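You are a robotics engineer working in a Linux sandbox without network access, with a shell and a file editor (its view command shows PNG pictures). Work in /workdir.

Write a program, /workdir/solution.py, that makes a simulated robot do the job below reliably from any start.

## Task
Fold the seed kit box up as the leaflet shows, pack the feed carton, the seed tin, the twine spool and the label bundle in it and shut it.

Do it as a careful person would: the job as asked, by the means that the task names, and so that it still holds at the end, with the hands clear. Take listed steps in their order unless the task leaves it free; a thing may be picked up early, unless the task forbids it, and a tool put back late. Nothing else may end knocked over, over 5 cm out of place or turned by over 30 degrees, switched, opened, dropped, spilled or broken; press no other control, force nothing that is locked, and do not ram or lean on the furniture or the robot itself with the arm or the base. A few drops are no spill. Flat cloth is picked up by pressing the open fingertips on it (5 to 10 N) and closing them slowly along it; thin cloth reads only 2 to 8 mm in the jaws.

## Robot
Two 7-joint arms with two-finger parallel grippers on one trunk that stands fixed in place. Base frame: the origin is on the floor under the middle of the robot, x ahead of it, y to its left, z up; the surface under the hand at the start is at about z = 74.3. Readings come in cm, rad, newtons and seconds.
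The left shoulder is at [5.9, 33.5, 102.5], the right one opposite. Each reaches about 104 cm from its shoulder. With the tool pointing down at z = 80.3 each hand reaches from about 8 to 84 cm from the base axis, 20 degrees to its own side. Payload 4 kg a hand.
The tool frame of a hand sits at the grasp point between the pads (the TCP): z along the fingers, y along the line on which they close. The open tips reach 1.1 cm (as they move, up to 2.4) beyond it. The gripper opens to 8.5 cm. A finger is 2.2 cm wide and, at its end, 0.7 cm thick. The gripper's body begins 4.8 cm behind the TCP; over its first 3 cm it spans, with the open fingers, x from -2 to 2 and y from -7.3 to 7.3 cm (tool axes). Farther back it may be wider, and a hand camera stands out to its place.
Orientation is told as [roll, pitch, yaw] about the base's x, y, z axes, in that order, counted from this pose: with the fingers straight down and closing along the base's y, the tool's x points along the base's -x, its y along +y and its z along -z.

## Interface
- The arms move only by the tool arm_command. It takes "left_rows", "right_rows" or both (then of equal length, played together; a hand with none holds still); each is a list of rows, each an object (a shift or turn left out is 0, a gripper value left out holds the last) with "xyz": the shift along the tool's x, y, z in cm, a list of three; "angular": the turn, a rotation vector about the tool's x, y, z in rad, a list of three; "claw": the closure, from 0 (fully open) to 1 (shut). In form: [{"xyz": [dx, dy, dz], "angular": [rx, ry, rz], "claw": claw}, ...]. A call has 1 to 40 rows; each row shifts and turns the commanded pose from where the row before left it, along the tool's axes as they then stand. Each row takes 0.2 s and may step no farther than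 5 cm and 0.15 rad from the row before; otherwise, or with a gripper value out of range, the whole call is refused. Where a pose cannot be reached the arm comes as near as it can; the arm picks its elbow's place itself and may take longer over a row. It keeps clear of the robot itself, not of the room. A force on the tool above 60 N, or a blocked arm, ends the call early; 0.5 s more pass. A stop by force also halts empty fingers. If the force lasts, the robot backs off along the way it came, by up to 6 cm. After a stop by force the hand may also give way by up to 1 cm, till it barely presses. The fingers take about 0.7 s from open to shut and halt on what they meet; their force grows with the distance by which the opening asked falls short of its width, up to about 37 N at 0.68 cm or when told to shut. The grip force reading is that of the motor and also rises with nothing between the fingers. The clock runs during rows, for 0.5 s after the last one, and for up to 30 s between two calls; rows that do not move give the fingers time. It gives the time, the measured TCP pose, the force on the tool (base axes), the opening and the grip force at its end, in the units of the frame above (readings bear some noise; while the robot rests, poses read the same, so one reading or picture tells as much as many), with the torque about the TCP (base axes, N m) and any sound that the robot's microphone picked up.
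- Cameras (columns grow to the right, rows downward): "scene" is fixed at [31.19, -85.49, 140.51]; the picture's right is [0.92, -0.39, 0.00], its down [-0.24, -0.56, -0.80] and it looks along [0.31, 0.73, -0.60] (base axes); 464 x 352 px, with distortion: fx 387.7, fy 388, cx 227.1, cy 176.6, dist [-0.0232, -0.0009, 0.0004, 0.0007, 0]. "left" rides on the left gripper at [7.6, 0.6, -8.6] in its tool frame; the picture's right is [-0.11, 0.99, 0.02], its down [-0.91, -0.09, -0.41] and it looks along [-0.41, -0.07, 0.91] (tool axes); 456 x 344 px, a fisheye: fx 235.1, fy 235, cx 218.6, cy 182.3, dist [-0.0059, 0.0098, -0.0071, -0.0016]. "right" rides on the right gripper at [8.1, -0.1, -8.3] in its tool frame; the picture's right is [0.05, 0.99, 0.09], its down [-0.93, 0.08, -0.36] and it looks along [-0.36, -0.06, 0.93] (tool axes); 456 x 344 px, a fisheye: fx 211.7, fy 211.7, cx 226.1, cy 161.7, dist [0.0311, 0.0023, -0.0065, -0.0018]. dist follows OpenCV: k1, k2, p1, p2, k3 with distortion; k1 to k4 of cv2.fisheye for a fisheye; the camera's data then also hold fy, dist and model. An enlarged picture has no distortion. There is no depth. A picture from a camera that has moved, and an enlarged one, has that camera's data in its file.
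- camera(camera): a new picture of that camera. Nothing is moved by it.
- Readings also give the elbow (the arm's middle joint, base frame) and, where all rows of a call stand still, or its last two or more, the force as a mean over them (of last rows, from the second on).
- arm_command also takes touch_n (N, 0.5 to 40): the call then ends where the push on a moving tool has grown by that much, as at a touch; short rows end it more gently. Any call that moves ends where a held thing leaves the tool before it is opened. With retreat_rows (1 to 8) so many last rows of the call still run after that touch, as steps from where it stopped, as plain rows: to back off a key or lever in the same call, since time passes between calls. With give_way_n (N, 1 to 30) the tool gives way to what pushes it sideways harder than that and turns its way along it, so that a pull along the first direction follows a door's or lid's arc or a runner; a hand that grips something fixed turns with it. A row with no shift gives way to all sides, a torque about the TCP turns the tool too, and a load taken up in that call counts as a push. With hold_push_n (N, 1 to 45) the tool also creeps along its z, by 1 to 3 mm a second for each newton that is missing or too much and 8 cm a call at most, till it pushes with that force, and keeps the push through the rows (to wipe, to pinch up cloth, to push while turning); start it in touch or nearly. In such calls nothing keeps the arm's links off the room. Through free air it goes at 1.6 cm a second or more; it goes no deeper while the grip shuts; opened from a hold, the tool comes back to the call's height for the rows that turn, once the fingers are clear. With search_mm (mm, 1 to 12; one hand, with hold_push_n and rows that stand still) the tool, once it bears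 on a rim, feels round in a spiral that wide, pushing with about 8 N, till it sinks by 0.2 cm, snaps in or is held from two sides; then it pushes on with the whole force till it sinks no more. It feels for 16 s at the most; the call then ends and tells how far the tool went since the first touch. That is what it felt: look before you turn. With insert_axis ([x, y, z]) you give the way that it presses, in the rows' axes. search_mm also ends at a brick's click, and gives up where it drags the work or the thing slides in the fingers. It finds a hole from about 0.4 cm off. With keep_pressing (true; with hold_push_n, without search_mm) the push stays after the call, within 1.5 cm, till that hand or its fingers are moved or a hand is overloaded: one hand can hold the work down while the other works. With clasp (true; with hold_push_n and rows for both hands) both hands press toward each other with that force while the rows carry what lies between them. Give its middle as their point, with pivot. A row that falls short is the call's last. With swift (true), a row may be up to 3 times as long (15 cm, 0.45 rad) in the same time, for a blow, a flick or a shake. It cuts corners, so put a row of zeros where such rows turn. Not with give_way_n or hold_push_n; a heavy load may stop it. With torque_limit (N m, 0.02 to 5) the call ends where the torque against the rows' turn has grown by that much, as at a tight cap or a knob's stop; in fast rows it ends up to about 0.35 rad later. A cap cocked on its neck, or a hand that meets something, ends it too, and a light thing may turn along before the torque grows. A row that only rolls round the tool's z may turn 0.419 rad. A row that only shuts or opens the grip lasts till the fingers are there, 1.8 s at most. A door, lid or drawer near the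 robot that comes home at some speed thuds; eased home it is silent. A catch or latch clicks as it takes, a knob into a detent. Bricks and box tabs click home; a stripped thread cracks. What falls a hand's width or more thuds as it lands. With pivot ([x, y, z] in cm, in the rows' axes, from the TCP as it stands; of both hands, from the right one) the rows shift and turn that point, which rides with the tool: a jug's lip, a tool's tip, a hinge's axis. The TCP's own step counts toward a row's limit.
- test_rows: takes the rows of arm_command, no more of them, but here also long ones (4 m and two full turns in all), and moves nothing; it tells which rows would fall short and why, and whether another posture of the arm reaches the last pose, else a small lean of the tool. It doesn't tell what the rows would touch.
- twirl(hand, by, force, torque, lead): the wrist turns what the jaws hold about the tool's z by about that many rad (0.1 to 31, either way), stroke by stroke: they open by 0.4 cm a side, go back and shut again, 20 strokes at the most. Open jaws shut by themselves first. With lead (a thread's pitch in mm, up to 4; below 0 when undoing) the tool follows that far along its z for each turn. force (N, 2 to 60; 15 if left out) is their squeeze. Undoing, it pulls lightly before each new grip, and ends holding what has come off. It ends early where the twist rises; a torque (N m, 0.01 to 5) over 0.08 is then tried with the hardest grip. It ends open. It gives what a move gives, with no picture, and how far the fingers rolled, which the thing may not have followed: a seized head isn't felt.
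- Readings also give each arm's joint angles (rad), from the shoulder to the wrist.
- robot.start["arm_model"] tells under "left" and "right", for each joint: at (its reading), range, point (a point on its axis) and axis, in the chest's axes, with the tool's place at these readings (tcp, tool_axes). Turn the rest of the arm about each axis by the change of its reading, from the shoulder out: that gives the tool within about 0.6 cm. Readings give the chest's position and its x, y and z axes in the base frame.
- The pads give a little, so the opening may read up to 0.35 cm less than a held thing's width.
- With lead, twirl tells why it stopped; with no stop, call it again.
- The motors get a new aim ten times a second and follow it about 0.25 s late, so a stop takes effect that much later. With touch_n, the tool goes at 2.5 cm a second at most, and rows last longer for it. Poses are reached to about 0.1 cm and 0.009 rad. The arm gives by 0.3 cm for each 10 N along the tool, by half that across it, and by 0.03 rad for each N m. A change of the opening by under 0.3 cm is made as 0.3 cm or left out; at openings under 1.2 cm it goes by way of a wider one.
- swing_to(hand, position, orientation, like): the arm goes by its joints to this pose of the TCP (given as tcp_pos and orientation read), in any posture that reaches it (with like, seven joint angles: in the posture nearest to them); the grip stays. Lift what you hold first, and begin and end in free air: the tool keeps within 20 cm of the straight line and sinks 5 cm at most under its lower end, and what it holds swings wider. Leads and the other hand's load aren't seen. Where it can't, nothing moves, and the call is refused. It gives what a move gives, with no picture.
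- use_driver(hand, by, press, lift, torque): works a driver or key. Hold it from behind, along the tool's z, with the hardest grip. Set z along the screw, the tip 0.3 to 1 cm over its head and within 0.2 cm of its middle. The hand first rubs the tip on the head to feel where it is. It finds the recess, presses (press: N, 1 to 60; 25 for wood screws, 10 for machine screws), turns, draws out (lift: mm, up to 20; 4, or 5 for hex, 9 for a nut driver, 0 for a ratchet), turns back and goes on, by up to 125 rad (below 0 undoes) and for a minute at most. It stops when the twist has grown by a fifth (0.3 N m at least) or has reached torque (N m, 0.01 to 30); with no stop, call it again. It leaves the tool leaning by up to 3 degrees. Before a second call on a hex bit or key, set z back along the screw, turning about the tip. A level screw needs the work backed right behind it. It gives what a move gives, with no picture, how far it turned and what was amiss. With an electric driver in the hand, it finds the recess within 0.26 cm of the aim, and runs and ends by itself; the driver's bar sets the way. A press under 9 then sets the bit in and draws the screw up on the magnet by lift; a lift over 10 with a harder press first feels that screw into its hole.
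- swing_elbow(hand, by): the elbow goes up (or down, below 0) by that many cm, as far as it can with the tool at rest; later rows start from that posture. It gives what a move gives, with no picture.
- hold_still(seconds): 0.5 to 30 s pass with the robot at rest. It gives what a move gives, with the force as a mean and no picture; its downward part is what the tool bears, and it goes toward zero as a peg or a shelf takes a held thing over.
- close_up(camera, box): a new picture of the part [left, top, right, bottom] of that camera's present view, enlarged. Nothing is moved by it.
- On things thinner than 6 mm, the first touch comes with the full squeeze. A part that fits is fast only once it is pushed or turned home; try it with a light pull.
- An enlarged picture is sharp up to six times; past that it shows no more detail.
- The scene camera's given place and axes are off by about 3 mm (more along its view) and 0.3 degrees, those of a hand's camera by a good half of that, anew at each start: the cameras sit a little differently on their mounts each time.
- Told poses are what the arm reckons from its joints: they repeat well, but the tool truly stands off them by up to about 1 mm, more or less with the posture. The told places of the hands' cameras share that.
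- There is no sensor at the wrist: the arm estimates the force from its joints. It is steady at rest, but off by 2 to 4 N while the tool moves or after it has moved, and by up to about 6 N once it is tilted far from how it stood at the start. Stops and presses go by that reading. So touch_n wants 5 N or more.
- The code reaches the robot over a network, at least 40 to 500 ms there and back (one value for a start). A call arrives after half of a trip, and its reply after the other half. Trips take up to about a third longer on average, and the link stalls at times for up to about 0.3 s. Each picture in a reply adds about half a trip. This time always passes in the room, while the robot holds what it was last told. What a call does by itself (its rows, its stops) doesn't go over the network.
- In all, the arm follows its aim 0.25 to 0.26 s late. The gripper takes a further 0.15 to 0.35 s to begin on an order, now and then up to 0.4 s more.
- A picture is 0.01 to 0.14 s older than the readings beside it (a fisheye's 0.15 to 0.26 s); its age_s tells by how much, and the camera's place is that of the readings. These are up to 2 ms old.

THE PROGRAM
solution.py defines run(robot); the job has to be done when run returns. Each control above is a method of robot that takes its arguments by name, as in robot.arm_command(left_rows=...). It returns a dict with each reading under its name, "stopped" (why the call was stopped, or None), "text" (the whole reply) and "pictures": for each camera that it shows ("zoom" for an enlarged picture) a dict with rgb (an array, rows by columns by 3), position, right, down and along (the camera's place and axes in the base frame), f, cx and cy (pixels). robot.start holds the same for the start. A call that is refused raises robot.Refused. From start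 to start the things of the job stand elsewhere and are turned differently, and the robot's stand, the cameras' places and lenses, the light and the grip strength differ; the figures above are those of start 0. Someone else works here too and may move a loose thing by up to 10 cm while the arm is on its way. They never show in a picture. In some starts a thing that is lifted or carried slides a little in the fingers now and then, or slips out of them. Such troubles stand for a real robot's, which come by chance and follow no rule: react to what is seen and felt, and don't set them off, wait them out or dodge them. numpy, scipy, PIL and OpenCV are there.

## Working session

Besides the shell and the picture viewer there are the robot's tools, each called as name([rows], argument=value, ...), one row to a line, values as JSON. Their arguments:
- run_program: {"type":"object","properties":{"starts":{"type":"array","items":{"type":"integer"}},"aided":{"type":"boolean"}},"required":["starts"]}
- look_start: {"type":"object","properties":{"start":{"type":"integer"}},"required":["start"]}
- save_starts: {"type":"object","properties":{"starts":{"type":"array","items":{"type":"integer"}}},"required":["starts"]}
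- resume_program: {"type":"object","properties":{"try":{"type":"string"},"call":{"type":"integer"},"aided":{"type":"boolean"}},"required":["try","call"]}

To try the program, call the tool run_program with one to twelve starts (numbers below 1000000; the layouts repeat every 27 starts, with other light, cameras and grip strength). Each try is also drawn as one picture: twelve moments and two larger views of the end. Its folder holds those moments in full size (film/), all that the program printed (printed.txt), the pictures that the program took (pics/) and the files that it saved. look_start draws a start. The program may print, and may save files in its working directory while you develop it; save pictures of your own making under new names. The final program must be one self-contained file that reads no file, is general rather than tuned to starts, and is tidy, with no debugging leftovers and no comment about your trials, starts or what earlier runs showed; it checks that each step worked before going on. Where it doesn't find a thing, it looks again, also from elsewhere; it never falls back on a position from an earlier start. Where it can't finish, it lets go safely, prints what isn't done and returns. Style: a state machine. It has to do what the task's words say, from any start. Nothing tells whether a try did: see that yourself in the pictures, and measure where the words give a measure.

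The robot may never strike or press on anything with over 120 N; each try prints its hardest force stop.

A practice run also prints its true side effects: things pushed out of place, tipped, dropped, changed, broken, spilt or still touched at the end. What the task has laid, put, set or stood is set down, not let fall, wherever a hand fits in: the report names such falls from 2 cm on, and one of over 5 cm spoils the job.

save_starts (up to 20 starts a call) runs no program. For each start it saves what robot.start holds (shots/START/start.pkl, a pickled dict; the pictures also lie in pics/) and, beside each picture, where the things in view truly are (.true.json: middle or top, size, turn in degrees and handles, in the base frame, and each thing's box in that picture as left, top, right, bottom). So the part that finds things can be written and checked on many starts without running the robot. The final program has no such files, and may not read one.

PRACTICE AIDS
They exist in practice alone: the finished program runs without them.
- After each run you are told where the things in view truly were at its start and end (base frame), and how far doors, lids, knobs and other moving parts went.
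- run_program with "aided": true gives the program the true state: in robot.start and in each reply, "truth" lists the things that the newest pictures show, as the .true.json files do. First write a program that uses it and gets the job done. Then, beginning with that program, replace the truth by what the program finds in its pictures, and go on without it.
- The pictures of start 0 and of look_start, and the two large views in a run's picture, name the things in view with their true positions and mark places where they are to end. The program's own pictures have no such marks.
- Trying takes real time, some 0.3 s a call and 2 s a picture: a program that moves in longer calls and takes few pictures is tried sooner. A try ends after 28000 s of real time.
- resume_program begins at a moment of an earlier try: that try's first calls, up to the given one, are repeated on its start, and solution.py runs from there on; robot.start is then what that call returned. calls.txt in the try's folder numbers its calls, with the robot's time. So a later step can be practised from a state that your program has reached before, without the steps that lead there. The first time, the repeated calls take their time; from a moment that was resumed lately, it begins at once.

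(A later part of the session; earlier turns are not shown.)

```bash
cd /workdir && ls src && wc -l src/* && cat build.py && ls bak runs | tail -40
```

```text
a_model.py
b_vision.py
c_items.py
d_arms.py
e_poses.py
f_job.py
g_states.py
  136 src/a_model.py
  235 src/b_vision.py
   86 src/c_items.py
  154 src/d_arms.py
  108 src/e_poses.py
  319 src/f_job.py
  385 src/g_states.py
 1423 total
# usage: build.py [final] | [until=STATE] [RUN CALL]
import sys,glob,pickle,base64
src=''.join(open(f).read() for f in sorted(glob.glob('src/*.py')))
a=[x for x in sys.argv[1:] if '=' not in x];kw=dict(x.split('=') for x in sys.argv[1:] if '=' in x)
if a!=['final']:
    st,first,n0='','survey',0
    if a:
        d=pickle.load(open(f'runs/{a[0]}/states.pkl','rb'))[int(a[1])];st=base64.b64encode(pickle.dumps(d)).decode();first=d['name'];n0=int(a[1])
    src+=f"\nSTATE={st!r};FIRST={kw.get('first',first)!r};N0={n0};PRE={kw.get('pre','')!r};UNTIL={kw.get('until')!r};DROPS=[{kw.get('drops','')}]\n"+open('hook.py').read()
open('solution.py','w').write(src);compile(src,'s','exec')
059_start8
060_start12
060_start32
060_start46
060_start8
061_start20
061_start21
061_start22
061_start23
061_start24
061_start25
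061_start26
062_start110
062_start115
062_start121
062_start127
062_start5003
062_start77777
063_start127
063_start15
063_start28
063_start34
064_start127
065_start1084
065_start1355
065_start1626
065_start1897
065_start2169
065_start2442
065_start270
065_start2713
065_start2987
065_start3259
065_start544
065_start813
066_start1897
066_start2987
067_start1897
068_start1897
069_start1897
```

```bash
cd /workdir && cat src/a_model.py src/b_vision.py src/c_items.py
```

```text
"""Folds the seed kit box as its leaflet shows, packs it and shuts it.

Lengths are in cm and angles in degrees.  The box frame has its origin on the table under the
middle of the base: u points to the roll-over front wall, v to the robot's side and z up.
"""
import re
from collections import Counter, namedtuple
from contextlib import suppress
from enum import Enum

import cv2
import numpy as np
from scipy import ndimage
from scipy.optimize import least_squares
from scipy.spatial.transform import Rotation

U, V, Z = np.eye(3)
HANDS = ("left", "right")
TABLE_HEIGHT = 74                     # roughly; the survey measures it


def sin(angle):
    return np.sin(np.radians(angle))


def cos(angle):
    return np.cos(np.radians(angle))


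def wrap(angle):
    return (angle + 180) % 360 - 180


def bearing(vector):
    return np.degrees(np.arctan2(vector[1], vector[0]))


def spin(axis, angle):
    return Rotation.from_rotvec(np.radians(angle) * axis).as_matrix()


def ray(angle):
    """The direction that rises from +u by this angle."""
    return cos(angle) * U + sin(angle) * Z


class Setback(Exception):
    """A step did not work out."""


class Slip(Setback):
    """A thing has left the fingers."""


# ---------------------------------------------------------------------------- the box

HALF = 0.135                          # half the card's thickness
BASE_U, BASE_V = 8.16, 9.65           # the creases round the base
EAR_U, WING_V = 7.83, 9.21            # the creases of the ears and of the wings
WALL, WALL_TOP, LID = 5.3, 0.69, 15.28
RIM = WALL + 2 * HALF


def band(u0, u1, v0, v1):
    return [(u0, -v0), (u1, -v1), (u1, v1), (u0, v0)]


def die_line():
    """For each panel: its parent, the way it points when flat, its crease and its outline."""
    panels = {
        "base": (None, U, 0, band(-BASE_U, BASE_U, BASE_V, BASE_V)),
        "front": ("base", U, BASE_U, band(BASE_U, 13.46, 9.7, 9.7)),
        "top": ("front", U, 13.46, band(13.46, 14.15, 9.4, 9.4)),
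        "inner": ("top", U, 14.15, band(14.15, 19.2, 9.35, 9.05)),
        "back": ("base", -U, BASE_U, band(-BASE_U, -13.47, 9.7, 9.7)),
        "lid": ("back", -U, 13.47, band(-13.47, -28.75, WING_V, WING_V)),
        "flap": ("lid", -U, 28.75, band(-28.75, -33.2, 8.75, 7.55)),
    }
    side = np.array([(-EAR_U, BASE_V), (EAR_U, BASE_V), (EAR_U, 14.97), (-EAR_U, 14.97)])
    ear = np.array([(EAR_U, 9.95), (13.75, 9.95), (13.75, 13.8), (11.8, 14.8), (EAR_U, 14.8)])
    wing = np.array([(14.1, WING_V), (14.25, 10), (14.9, 11), (16.1, 12.1), (17.5, 12.95),
                     (19, 13.7), (26.3, 13.7), (28.05, WING_V)])
    for s in (-1, 1):
        panels["side", s] = ("base", s * V, BASE_V, side * (1, s))
        panels["front ear", s] = (("side", s), U, EAR_U, ear * (1, s))
        panels["back ear", s] = (("side", s), -U, EAR_U, ear * (-1, s))
        panels["wing", s] = ("lid", s * V, WING_V, wing * (-1, s))
    return panels


PANELS = die_line()


class Box:
    """Where the box is and how far its creases are folded."""

    def __init__(self, origin, heading, folds):
        self.origin, self.heading, self.folds = np.array(origin, float), heading, folds
        self.mirror = 1 if sin(heading) > 0 else -1
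        self.axes = spin(Z, heading) * (1, self.mirror, 1)

    def moved(self, x, y, heading):
        return Box((x, y, self.origin[2]), heading, self.folds)

    def to_base(self, points):
        return self.origin + np.asarray(points, float) @ self.axes.T

    def from_base(self, points):
        return (points - self.origin) @ self.axes

    def place(self, pose):
        """A pose of the box frame in the base frame."""
        return pose._replace(tip=None if pose.tip is None else self.to_base(pose.tip),
                             axes=None if pose.axes is None else self.axes @ pose.axes * (1, self.mirror, 1))

    def folded(self, changes):
        return Box(self.origin, self.heading, {**self.folds, **changes})

    def gap_to(self, other):
        """The farthest that a corner of the base lies from its place in the other box."""
        corners = np.pad(PANELS["base"][3], ((0, 0), (0, 1)))
        return np.linalg.norm(self.to_base(corners) - other.to_base(corners), axis=1).max()

    def slabs(self):
        """The corners of both faces of each panel, in the box frame."""
        frames, slabs = {None: (np.eye(3), np.zeros(3))}, {}
        for name, (parent, way, crease, outline) in PANELS.items():
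            turn = spin(np.cross(way, Z), self.folds.get(name, 0))
            pivot = crease * way + HALF * Z
            axes, shift = frames[parent]
            axes, shift = frames[name] = axes @ turn, shift + axes @ (pivot - turn @ pivot)
            faces = np.array([[(u, v, z) for u, v in outline] for z in (0, 2 * HALF)])
            slabs[name] = faces @ axes.T + shift
        return slabs


# ---------------------------------------------------------------------------- seeing

class Grid:
    """A level raster in the base frame; rows run along x and columns along y."""

    def __init__(self, middle, reach, cell):
        self.z, self.cell = middle[2], cell
        self.low = np.asarray(middle[:2]) - reach
        ticks = [self.low[i] + np.arange(0, 2 * reach[i] + cell / 2, cell) for i in (0, 1)]
        x, y = np.meshgrid(*ticks, indexing="ij")
        self.points = np.dstack([x, y, np.full_like(x, self.z)])

    def fill(self, shapes):
        """The cells inside the convex hull of any of these sets of points."""
        mask = np.zeros(self.points.shape[:2], np.uint8)
        for points in shapes:
            cells = (points[..., :2].reshape(-1, 2) - self.low) / self.cell
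            hull = cv2.convexHull(np.round(cells[:, ::-1] * 16).astype(np.int32))
            cv2.fillConvexPoly(mask, hull, 1, shift=4)
        return mask > 0

    def distance(self, mask):
        """How far each cell is from the mask."""
        free = (~mask).astype(np.uint8)
        return cv2.distanceTransform(free, cv2.DIST_L2, 5) * self.cell

    def read(self, image, points):
        cells = np.moveaxis((points[..., :2] - self.low) / self.cell, -1, 0)
        return ndimage.map_coordinates(image, cells, order=0, mode="nearest")


def table_grid(z, cell):
    return Grid((58, 0, z), (42, 72), cell)


class View:
    """A picture from a hand's fisheye camera, with the hand's own fingers left out."""

    def __init__(self, hand, picture, pose, mount, tones):
        self.hand, self.picture, self.pose, self.tones = hand, picture, pose, tones
        self.remount(mount)
        red, green, blue = np.moveaxis(np.log(picture["rgb"].astype(np.float32) + 6), -1, 0)
        fading = np.interp(picture["rgb"][..., 1], (160, 255), (1, 0.6)).astype(np.float32)   # of highlights
        self.colours = np.dstack([(red - blue) / fading, green - (red + blue) / 2, green])
        hidden = np.zeros(red.shape, np.uint8)
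        pad = pose.gap / 2
        parts = [(1.3, (pad - 0.2, pad + 1.5), (-4.9, 0.2)), (2.1, (pad - 0.2, pad + 4), (-6.4, -3.9)),
                 (2.3, (0, 7.6), (-9.4, -6.4))]
        for side in (-1, 1):
            for half, ys, zs in parts:
                corners = np.array([(x, side * y, z) for x in (-half, half) for y in ys for z in zs])
                pixels = self.project(pose.tip + corners @ pose.axes.T)[0]
                cv2.fillConvexPoly(hidden, cv2.convexHull(pixels.astype(np.int32)), 1)
        self.colours[hidden > 0] = np.nan

    def remount(self, mount):
        """Corrects the camera's told place by a shift and a turn in the tool's axes."""
        turn = Rotation.from_rotvec(self.pose.axes @ mount[3:], degrees=True)
        self.eye = self.picture["position"] + self.pose.axes @ mount[:3]
        self.frame = turn.apply([self.picture[key] for key in ("right", "down", "along")])

    def project(self, points):
        """Pixels of points in the base frame, and their angles off the optical axis in rad."""
        cam = self.picture
        x, y, z = ((points - self.eye) @ axis for axis in self.frame)
        radius = np.hypot(x, y) + 1e-9
        angle = np.arctan2(radius, z)
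        scale = angle * np.polyval([*cam["dist"][::-1], 1], angle ** 2) / radius
        return np.stack([cam["f"] * x * scale + cam["cx"], cam["fy"] * y * scale + cam["cy"]], -1) - 0.5, angle

    def raw(self, points):
        """Warmth, greenness and brightness at an array of points; nan where they are unseen."""
        pixels, angle = self.project(points)
        pixels[angle > 0.98] = -9
        return cv2.remap(self.colours, pixels.astype(np.float32), None, cv2.INTER_LINEAR,
                         borderValue=(np.nan,) * 3)

    def sample(self, points):
        """As raw, but warmth runs from 0 on the table to 1 on the card, and neither is green."""
        table, card = self.tones
        warm, green, light = np.moveaxis(self.raw(points) - table, -1, 0)
        warm = warm / (card[0] - table[0])
        return warm, green - np.clip(warm, 0, 1) * (card[1] - table[1]), light

    def cast(self, points, z):
        """Where the lines of sight through these points meet the level z."""
        drop = np.maximum(self.eye[2] - points[..., 2:], 1)
        return self.eye + (points - self.eye) * (self.eye[2] - z) / drop

    def silhouette(self, box, grid):
        return grid.fill(self.cast(box.to_base(slab), grid.z) for slab in box.slabs().values())


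def learn_tones(views, box=None):
    """The colours of table and card as one camera sees them; with no box, the two commonest ones."""
    grid = Grid((56, 0, box.origin[2] if box else TABLE_HEIGHT), (20, 40), 0.5)
    colours = np.array([view.raw(grid.points) for view in views])
    cold, warm = np.nanpercentile(colours[..., 0], [8, 92])
    third = (warm - cold) / 3
    table, card = colours[..., 0] < cold + third, colours[..., 0] > warm - third
    if box:
        card = np.array([view.silhouette(box, grid) for view in views])
    tones = np.median(colours[table], axis=0), np.nanmedian(colours[card], axis=0)
    for view in views:
        view.tones = tones
    return tones


def card_evidence(view, grid):
    """1 where the view shows card, -1 where it shows something else and 0 where it shows nothing."""
    return np.nan_to_num(np.clip(5 * (view.sample(grid.points)[0] - 0.77), -1, 1))


def likeliest(views, boxes):
    """The one of these boxes whose outline holds the most card and the least else."""
    grid = Grid(boxes[0].origin, (45, 45), 0.2)
    cards = [card_evidence(view, grid) for view in views]
    return max(boxes, key=lambda box: sum(card[view.silhouette(box, grid)].sum()
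                                          for view, card in zip(views, cards)))


def search_box(views, guess, headings, reach):
    """The rough place within reach of the guess where the box's outline suits the pictures best."""
    inner = Grid(guess.origin, (39, 39), 0.5)
    outer = Grid(guess.origin, (39 + reach, 39 + reach), 0.5)
    cards = [card_evidence(view, outer) for view in views]
    best, found = -np.inf, guess
    for heading in headings:
        box = guess.moved(*guess.origin[:2], heading)
        score = 0
        for view, card in zip(views, cards):
            mask = view.silhouette(box, inner)
            pattern = 2.0 * mask - (inner.distance(mask) < 3)
            score = score + cv2.matchTemplate(np.float32(card), np.float32(pattern), cv2.TM_CCORR)
        if score.max() > best:
            shift = np.array(np.unravel_index(score.argmax(), score.shape)) * outer.cell - reach
            best, found = score.max(), box.moved(*(box.origin[:2] + shift), heading)
    return found


def outline_points(view, box, skip):
    """Points of the box that lie on its outline in this view, and the outward normals there."""
    grid = Grid(box.origin, (50, 50), 0.25)
    clear = grid.distance(view.silhouette(box, grid))
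    points, normals = [np.zeros((0, 3))], [np.zeros((0, 3))]
    for name, slab in box.slabs().items():
        if name in skip:
            continue
        seen = view.cast(box.to_base(slab), grid.z)
        for i in range(slab.shape[1]):
            along = seen[1, i] - seen[1, i - 1]
            count = int(np.linalg.norm(along) / 0.7)
            if count == 0:
                continue
            share = (np.arange(count)[:, None] + 0.5) / count
            for normal in np.outer((-1, 1), np.cross(along, Z)) / np.linalg.norm(along):
                face = slab[np.argmax(seen[:, i] @ normal)]
                edge = face[i - 1] + share * (face[i] - face[i - 1])
                free = grid.read(clear, view.cast(box.to_base(edge), grid.z) + 1.2 * normal) > 0.9
                points.append(edge[free])
                normals.append(np.tile(normal, (free.sum(), 1)))
    return np.concatenate(points), np.concatenate(normals)


def match_outline(view, box, skip, span):
    """Outline points, their normals, where the picture shows them, and how many were in view."""
    points, normals = outline_points(view, box, skip)
    offsets = np.arange(-span - 0.3, span + 0.31, 0.05)
    lines = view.cast(box.to_base(points), box.origin[2])[:, None] + offsets[:, None] * normals[:, None]
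    warm = view.sample(lines)[0]
    visible = np.isfinite(warm).all(axis=1)
    warm = np.clip(np.nan_to_num(warm), 0, 1.1)
    fall = -ndimage.gaussian_filter1d(warm, 3, axis=1, order=1)
    rows, at = np.arange(len(points)), fall[:, 6:-6].argmax(axis=1) + 6
    inside, outside = warm[rows, at - 6], warm[rows, at + 6]
    good = visible & (inside > 0.65) & (inside - outside > 0.25)
    return points[good], normals[good], lines[rows, at][good], visible.sum()


def fit_box(views, box, skip=(), free_height=False):
    """Fits the outline to the pictures; gives the box and the share of the outline that agrees."""
    def placed(x):
        return Box((x[0], x[1], x[3] if free_height else box.origin[2]), x[2], box.folds)

    def misses(x):
        trial = placed(x)
        return np.concatenate([
            ((view.cast(trial.to_base(points), box.origin[2]) - seen) * normals).sum(axis=1)
            for view, (points, normals, seen, _) in zip(views, matches)])

    for span in (1.5, 1.0, 0.6, 0.6):
        matches = [match_outline(view, box, skip, span) for view in views]
        if sum(len(match[0]) for match in matches) < 20:
            return box, 0.0
        fit = least_squares(misses, [*box.origin[:2], box.heading, box.origin[2]],
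                            loss="cauchy", f_scale=span / 4)
        box = placed(fit.x)
    return box, (np.abs(fit.fun) < 0.35).sum() / sum(match[3] for match in matches)


def find_table_edge(views, box):
    """The table's near edge as the line x = edge[0] * y + edge[1]."""
    grid = Grid((38, 0, box.origin[2]), (20, 50), 0.2)
    steps = 0
    for view in views:
        warm = np.clip(view.sample(grid.points)[0], -0.1, 0.6)
        warm[grid.distance(view.silhouette(box, grid)) < 1] = np.nan
        for width in (1.5, 6):
            steps = steps - width * np.nan_to_num(ndimage.gaussian_filter1d(warm, width, 0, 1, truncate=2))
    ys, xs = grid.points[0, :, 1], np.arange(22, 54, 0.1)
    slopes = np.arange(-0.2, 0.2, 0.004)
    scores = [grid.read(steps, np.dstack(np.broadcast_arrays(xs[:, None] + slope * ys, ys))).sum(axis=1)
              for slope in slopes]
    i, j = np.unravel_index(np.argmax(scores), np.shape(scores))
    return np.array([slopes[i], xs[j]])


def calibrate(views, box):
    """How each camera sits off its told place, such that all views agree on the flat blank."""
    def misses(x):
        trial = box.moved(*x[:3])
        gaps = [x[3:] / 0.2 * 0.25]
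        for view, (points, normals, seen, _), (eye, frame) in zip(views, matches, told):
            view.remount(x[3:].reshape(2, 6)[HANDS.index(view.hand)])
            seen = view.cast(view.eye + (seen - eye) @ frame.T @ view.frame, box.origin[2])
            gaps.append(((view.cast(trial.to_base(points), box.origin[2]) - seen) * normals).sum(axis=1))
        return np.concatenate(gaps)

    matches = [match_outline(view, fit_box([view], box)[0], (), 0.6) for view in views]
    told = [(view.eye, view.frame) for view in views]
    x = least_squares(misses, [*box.origin[:2], box.heading, *np.zeros(12)], loss="cauchy", f_scale=0.2).x
    misses(x)
    return dict(zip(HANDS, x[3:].reshape(2, 6)))


# ---------------------------------------------------------------------------- the things to pack

# A thing's usual size, the room it needs round its middle, its place in the box and the jaws' line there.
Kind = namedtuple("Kind", "size is_round radius place jaws")
KINDS = {
    "feed carton": Kind((7.5, 4.7, 2.0), False, 4.7, (1.7, -0.35), V),
    "seed tin": Kind((5.4, 5.4, 1.9), True, 2.9, (0.0, 5.55), U),
    "twine spool": Kind((4.65, 4.65, 2.05), True, 2.5, (0.0, -5.85), U),
    "label bundle": Kind((10.1, 1.85, 1.7), False, 5.5, (-5.4, 0.0), U),
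}
# Against card only the green part of these things stands out: its share of their length and width.
GREEN_PARTS = {"twine spool": (0.22, 0.22), "label bundle": (0.3, 1)}
Sighting = namedtuple("Sighting", "misfit foot across length width on_edge")


def tones_on(view, grid):
    return [cv2.GaussianBlur(tone, (0, 0), max(0.1 / grid.cell, 0.6)) for tone in view.sample(grid.points)]


def like_table(warm, green, light):
    return (np.abs(warm) < 0.33) & (np.abs(green) < 0.1) & (np.abs(light + 0.1) < 0.45)


def patches(mask, grid):
    """The solid parts of a mask that are neither specks nor larger than any of the things."""
    disc = cv2.getStructuringElement(cv2.MORPH_ELLIPSE, (int(0.5 / grid.cell) | 1,) * 2)
    mask = cv2.morphologyEx(np.uint8(ndimage.binary_closing(mask, iterations=2)), cv2.MORPH_OPEN, disc)
    labels = ndimage.label(ndimage.binary_fill_holes(mask))[0]
    return (labels == label for label, count in enumerate(np.bincount(labels.ravel()))
            if label and 0.3 < count * grid.cell ** 2 < 70)


def sightings(name, view, box, near, on_edge=False, vivid_only=False):
    """Each patch of a thing's colour at the level of its top, and how ill it suits."""
    kind = KINDS[name]
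    length, width, height = np.take(kind.size, (0, 2, 1) if on_edge else (0, 1, 2))
    level = box.origin[2] + height
    grid = table_grid(level, 0.2) if near is None else Grid((*near[:2], level), (16, 16), 0.08)
    warm, green, light = tones_on(view, grid)
    on_card = grid.distance(view.silhouette(box, grid)) < 0.5
    blends = on_card | vivid_only
    leafy = (green > 0.09) & ((warm < 0.7) | (name == "twine spool"))
    pale = (warm > 0.65) & (light > -0.45) & ~blends
    mask = {"feed carton": pale | (warm > 0.6) & (green > 0.06) & blends,
            "seed tin": green < -0.14,
            "twine spool": pale & (green < 0.2) | leafy & (blends | on_edge),
            "label bundle": leafy | (warm > 0.45) & ~blends}[name]
    ground = np.where(blends, np.abs(green) < 0.1, like_table(warm, green, light))
    for patch in patches(mask, grid):
        points = grid.points[patch]
        spreads, ways = np.linalg.eigh(np.cov(points[:, :2].T))
        size = np.sqrt(spreads[::-1] * (16 if kind.is_round and not on_edge else 12))
        in_card = on_card[patch].mean() > 0.8
        partial = (in_card or vivid_only) and name in GREEN_PARTS and not on_edge
        size /= GREEN_PARTS[name] if partial else 1
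        misfit = np.hypot(np.log(size[0] / length), (size[1] - width) / 5)
        if misfit < 0.6:
            away = grid.distance(patch)
            clutter = 1 - ground[(away > 0.6) & (away < 1.8)].mean()
            misfit = 0.7 * misfit + 0.3 * clutter if in_card else misfit + clutter
            misfit += name == "label bundle" and leafy[patch].mean() < 0.1
            misfit += name == "feed carton" and np.nanmean(green[patch]) < -0.02
            yield Sighting(misfit, points.mean(axis=0) - height * Z, bearing(ways[:, 0]),
                           *((length, width + 0.2) if partial else size), on_edge)


def find_item(name, views, box, near=None, maybe_on_edge=True):
    """The best sighting of a thing in these views, anywhere or near a point; None if there is none."""
    manners = [{}]
    if maybe_on_edge:
        manners.append({"on_edge": True})
    if near is not None:
        manners.append({"vivid_only": True})      # its pale parts may merge with the floor or a neighbour
    for manner in manners:
        found = [seen for view in views for seen in sightings(name, view, box, near, **manner) if seen.misfit < 0.45]
        if found:
            return min(found, key=lambda seen: seen.misfit)
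    return None


def bare_table(views, grid):
    """The cells that some view shows to be bare table."""
    bare = np.any([like_table(*tones_on(view, grid)) for view in views], axis=0)
    return ndimage.binary_closing(ndimage.binary_opening(bare, iterations=2), iterations=3)
```

```bash
cd /workdir && cat src/d_arms.py src/e_poses.py
```

```text
# ---------------------------------------------------------------------------- moving

TIP, WIDE = 2.4, 8.5                  # how far the shut fingers reach beyond the TCP; full opening
FOREHAND, REACH = 33.4, 72.0          # from the fingertips to the wrist; from there to the shoulder
DOWN = np.diag([-1.0, 1.0, -1.0])
SIDES = {"left": 1, "right": -1}


class Pose(namedtuple("Pose", "tip axes gap", defaults=(None, None, None))):
    """Where the shut fingertips would be, the tool's axes and the opening; None leaves one as it is."""

    def opened(self, gap):
        return self._replace(gap=gap)

    def shifted(self, by):
        return self._replace(tip=np.add(self.tip, by))

    def backed(self, by):
        return self.shifted(-by * self.axes[:, 2])

    def turned(self, axis, angle, pivot):
        turn = spin(axis, angle)
        return Pose(pivot + turn @ np.subtract(self.tip, pivot), turn @ self.axes, self.gap)


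def tool(yaw, lean_u=0, lean_v=0):
    """Fingers down, the camera toward +v at yaw 0, the wrist leaning toward +u and toward +v."""
    return spin(U, -lean_v) @ spin(V, lean_u) @ spin(Z, yaw - 90) @ DOWN


def upright(camera):
    """Fingers down in the base frame, with the camera at this bearing from them."""
    return spin(Z, camera + 180) @ DOWN


def corner_drop(axes):
    """How far the lowest corner of the shut fingertips lies below their middle."""
    return 1.05 * abs(axes[2, 0]) + 0.4 * abs(axes[2, 1])


def shortening(gap):
    """How far the fingertips draw back as they open."""
    return 5.69 - np.sqrt(5.715 ** 2 - (gap / 2 - 0.49) ** 2)


def row_between(old, new):
    row = {"xyz": ((new.backed(TIP).tip - old.backed(TIP).tip) @ old.axes).tolist(),
           "angular": Rotation.from_matrix(old.axes.T @ new.axes).as_rotvec().tolist()}
    return row if new.gap is None else {**row, "claw": float(np.clip(1 - new.gap / WIDE, 0, 1))}


class Arms:
    """Takes the hands through poses in the base frame."""

    def __init__(self, robot):
        self.robot, self.reply, self.clicks = robot, robot.start, 0
        chest = np.array(robot.start["chest position"])
        self.shoulders = {hand: chest + (5.9, 33.5 * side, 0) for hand, side in SIDES.items()}
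        self.aims = {hand: self.measured(hand) for hand in HANDS}

    def measured(self, hand):
        axes = Rotation.from_euler("xyz", self.reply[hand + "_orientation"]).as_matrix() @ DOWN
        return Pose(self.reply[hand + "_tcp_pos"] + TIP * axes[:, 2], axes, self.reply[hand + "_grip_width"])

    def within_reach(self, hand, pose):
        """The pose, leant toward the shoulder as far as the arm's length calls for."""
        axis = np.cross(Z, self.shoulders[hand] - pose.tip)
        for lean in range(40):
            leant = pose.turned(axis / np.linalg.norm(axis), lean, pose.tip)
            if np.linalg.norm(leant.backed(FOREHAND).tip - self.shoulders[hand]) < REACH:
                break
        return leant

    def plan(self, paths, step, turn):
        """Cuts the hands' paths side by side into steps of at most this shift and turn."""
        steps = {hand: [self.aims[hand]] for hand in paths}
        for leg in range(max(map(len, paths.values()))):
            legs, count = {}, 1
            for hand, path in paths.items():
                start, goal = steps[hand][-1], path[leg] if leg < len(path) else Pose()
                goal = self.within_reach(hand, Pose(start.tip if goal.tip is None else np.asarray(goal.tip),
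                                                    start.axes if goal.axes is None else goal.axes, goal.gap))
                shift = goal.tip - start.tip
                twist = Rotation.from_matrix(start.axes.T @ goal.axes).as_rotvec(degrees=True)
                legs[hand] = start, shift, twist, goal.gap
                count = max(count, np.linalg.norm(shift) / step, np.linalg.norm(twist) / turn)
            for hand, (start, shift, twist, gap) in legs.items():
                for share in np.linspace(0, 1, int(np.ceil(count)) + 1)[1:]:
                    change = Rotation.from_rotvec(share * twist, degrees=True).as_matrix()
                    steps[hand].append(Pose(start.tip + share * shift, start.axes @ change, gap))
        return steps

    def move(self, paths, step=3.0, turn=7.5, rest=0, touch=None, loaded=None):
        """Runs the paths and rests some rows; gives False where the touch asked for ended them."""
        steps = {hand: poses + [poses[-1].opened(None)] * rest
                 for hand, poses in self.plan(paths, step, turn).items()}
        options = {"touch_n": touch} if touch else {}
        for first in range(0, max(map(len, steps.values())) - 1, 40):
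            rows = {hand + "_rows": list(map(row_between, poses[first:], poses[first + 1:first + 41]))
                    for hand, poses in steps.items()}
            self.reply = self.robot.arm_command(**rows, **options)
            text, stopped = self.reply["text"], self.reply["stopped"]
            self.clicks += sum(line.count("click") for line in text.splitlines() if line.startswith("heard"))
            short = "out of reach" in text or "short by" in text
            if not short and not stopped:
                continue
            before, self.aims = self.aims, {hand: self.measured(hand) for hand in HANDS}
            if short:
                raise Setback("an arm fell short")
            if "left the tool" not in stopped:
                if touch:
                    return False
                raise Setback(stopped)
            if loaded:
                self.wait(1)
                if not self.grips(loaded):
                    raise Slip("the thing has slipped out of the fingers")
            # What has merely lost touch with a pad for a moment is no reason to stop.
            row = first + int(re.search(r"\d+|$", stopped).group() or 1)
            remainder = {hand: steps[hand][row:] if hand in steps else [before[hand].opened(None)]
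                         for hand in HANDS}
            return self.move(remainder, step, turn, 0, touch, loaded)
        self.aims = {**self.aims, **{hand: poses[-1].opened(None) for hand, poses in steps.items()}}
        return True

    def wait(self, seconds):
        self.reply = self.robot.hold_still(seconds=seconds)

    def grips(self, hand):
        return self.reply[hand + "_grasp_force"] > 6

    def flipped(self, hand):
        """Whether a wrist has gone over backward."""
        return self.reply[hand + "_joint angles"][5] < 0

    def reset(self, hand, splay=0):
        """Swings an arm into its usual posture high above the table, the elbow this far outward."""
        x, y, z = self.aims[hand].tip
        if z < 93:
            self.move({hand: [Pose((x, y, 98))]})
        self.reply = self.robot.swing_to(hand=hand, position=[40, 26 * SIDES[hand], 104], orientation=[0, 0, np.pi],
                                         like=np.radians([11 - splay, 11, -splay, 97, 0, 69, -10]).tolist())
        self.aims = {hand: self.measured(hand) for hand in HANDS}

    def splay_elbows(self):
        """Keeps the arms off the mast and off each other in the moves that follow."""
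        for hand in HANDS:
            self.reset(hand, 40)

    def raise_elbows(self):
        for hand in HANDS:
            self.reply = self.robot.swing_elbow(hand=hand, by=40)


# ---------------------------------------------------------------------------- poses in the box frame

FAR, NEAR = -1, 1
ON_FRONT_WALL = Pose((7.82, 0, 2.6), tool(180))
REAR_CREASE, FRONT_CREASE = -BASE_U * U, (BASE_U + HALF) * U


def resting(u, v, z, axes):
    """Shut fingertips with their lowest corner at the level z."""
    return Pose((u, v, z + corner_drop(axes)), axes, 0)


def by_edge(point, axes, way):
    """Shut fingertips with their narrow edge that faces this way at the point."""
    return Pose(point - 1.05 * axes[:, 0] * np.sign(axes[:, 0] @ way), axes, 0)


def by_finger(point, axes, gap, way):
    """Open jaws with the tip of the finger that lies this way at the point."""
    return Pose(point - gap / 2 * axes[:, 1] * np.sign(axes[:, 1] @ way), axes, gap).backed(-shortening(gap))


def facing(wrist, jaws, camera):
    """The tool's axes from the way to the wrist, the jaws' line and roughly the camera's side."""
    x = np.cross(wrist, jaws)
    x *= np.sign(x @ camera) / np.linalg.norm(x)
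    return np.column_stack([x, np.cross(x, wrist), -wrist])


def biting(edge, axes, gap, depth):
    """Slanted jaws astride a raised edge, which lies nearer to the lower finger."""
    lower = -axes[:, 1] * np.sign(axes[2, 1])
    inward = np.cross(lower, U) * np.sign(lower[1])
    return Pose(edge + depth * inward - 1.1 * lower, axes, gap)


def on_side(side, angle, u, lean, yaw, grip, lift=0.4):
    """Pinching a side wall that stands at this angle, grip cm from its crease."""
    return Pose((u, side * (BASE_V + grip * cos(angle)), lift + grip * sin(angle)),
                tool(yaw, lean, side * (90 - angle)))


def on_ear(end, side, angle, grip):
    """Pinching an ear of a side that leans out a little; end is 1 at the front and -1 at the back."""
    crease = np.array([end * EAR_U, side * BASE_V, 0.2])
    pose = Pose(crease + (end * grip, 0, 2.7), tool(180 + 90 * end * side))
    return pose.turned(Z, -end * side * angle, crease).turned(U, -6 * side, crease)


def inner_wall_point(front, top, inner, along):
    """A point on the outer face of the inner wall while the three front creases have these angles."""
    total = front + top + inner
    return (BASE_U * U + HALF * Z + WALL * ray(front) + WALL_TOP * ray(front + top)
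            + along * ray(total) + HALF * ray(total - 90))


def rolling_path(bent):
    """How a fingertip raises the front wall, straight or already bent, and rolls the inner wall over the ears."""
    if bent:
        path = []
        raising = ((0, 48, 21, 2.4), (25, 48, 21, 1.8), (45, 50, 21, 1.2), (68, 52, 21, 1), (91, 54, 21, 1.2),
                   (93, 54, 21, 3))
        rolling = ((88, 66, 21),)
    else:
        path = [by_edge((u, 0, z), tool(270, 28), -U) for u, z in ((16.2, 4.6), (14.2, 6.7), (12.4, 8), (10.3, 8.9))]
        raising = (86, 6, 6, 3.4), (91, 16, 12, 4.0), (91, 30, 12, 4.5)
        rolling = (91, 48, 12), (86, 55, 12), (86, 70, 12), (86, 80, 16)
    for *folds, along in raising:
        outward = ray(sum(folds) - 90)
        path.append(Pose(inner_wall_point(*folds, along) + 1.05 * abs(sin(sum(folds) - 140)) * outward,
                         tool(270, 40)))
    # Only friction keeps the wall under the fingertip, so the inner wall must not get steep.
    for folds in (*rolling, (88, 82, 30), (89, 84, 45), (90, 84, 54)):
        pose = by_edge(inner_wall_point(*folds, 3.7), tool(270, np.interp(sum(folds), (150, 240), (40, 5))), U)
        path.append(pose.turned(U, np.interp(sum(folds), (150, 220), (0, 15)), pose.tip))
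    return [pose.shifted(-3 * V) for pose in path]


def lid_point(back, lid, along):
    return REAR_CREASE + HALF * Z + WALL * ray(180 - back) + along * ray(180 - back - lid)


def on_lid(back, lid, along, lean, clear=0):
    """Shut fingertips against the outside of the lid, or this far clear of it."""
    axes, outward = tool(90, -lean), ray(270 - back - lid)
    return Pose(lid_point(back, lid, along) + (HALF + clear + 1.05 * abs(outward @ axes[:, 0])) * outward, axes, 0)


def on_wing(side, angle, back):
    """Pinching a wing from the lid's free end."""
    along, out = ray(180 - back), side * cos(angle) * V + sin(angle) * ray(90 - back)
    return Pose(lid_point(back, 0, 11.8) + side * WING_V * V + 3.4 * out,
                facing(cos(60) * out + sin(60) * along, np.cross(along, out), -side * out))


def on_flap(angle, back):
    """Pinching the flap of the open lid."""
    out = ray(180 - back - angle)
    return Pose(lid_point(back, 0, LID) + 2 * V + 2.4 * out,
                facing(cos(24) * out + sin(24) * V, np.cross(V, out), -V))


def astride_flap(lid, flap, clear=0):
    """Half-open jaws over the lid's front corner, one fingertip against the flap."""
    point = lid_point(89, lid, LID) + 2.7 * ray(91 - lid - flap) + (HALF + clear) * ray(181 - lid - flap)
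    return by_finger(point, tool(180, 25), 4.8, U)
```

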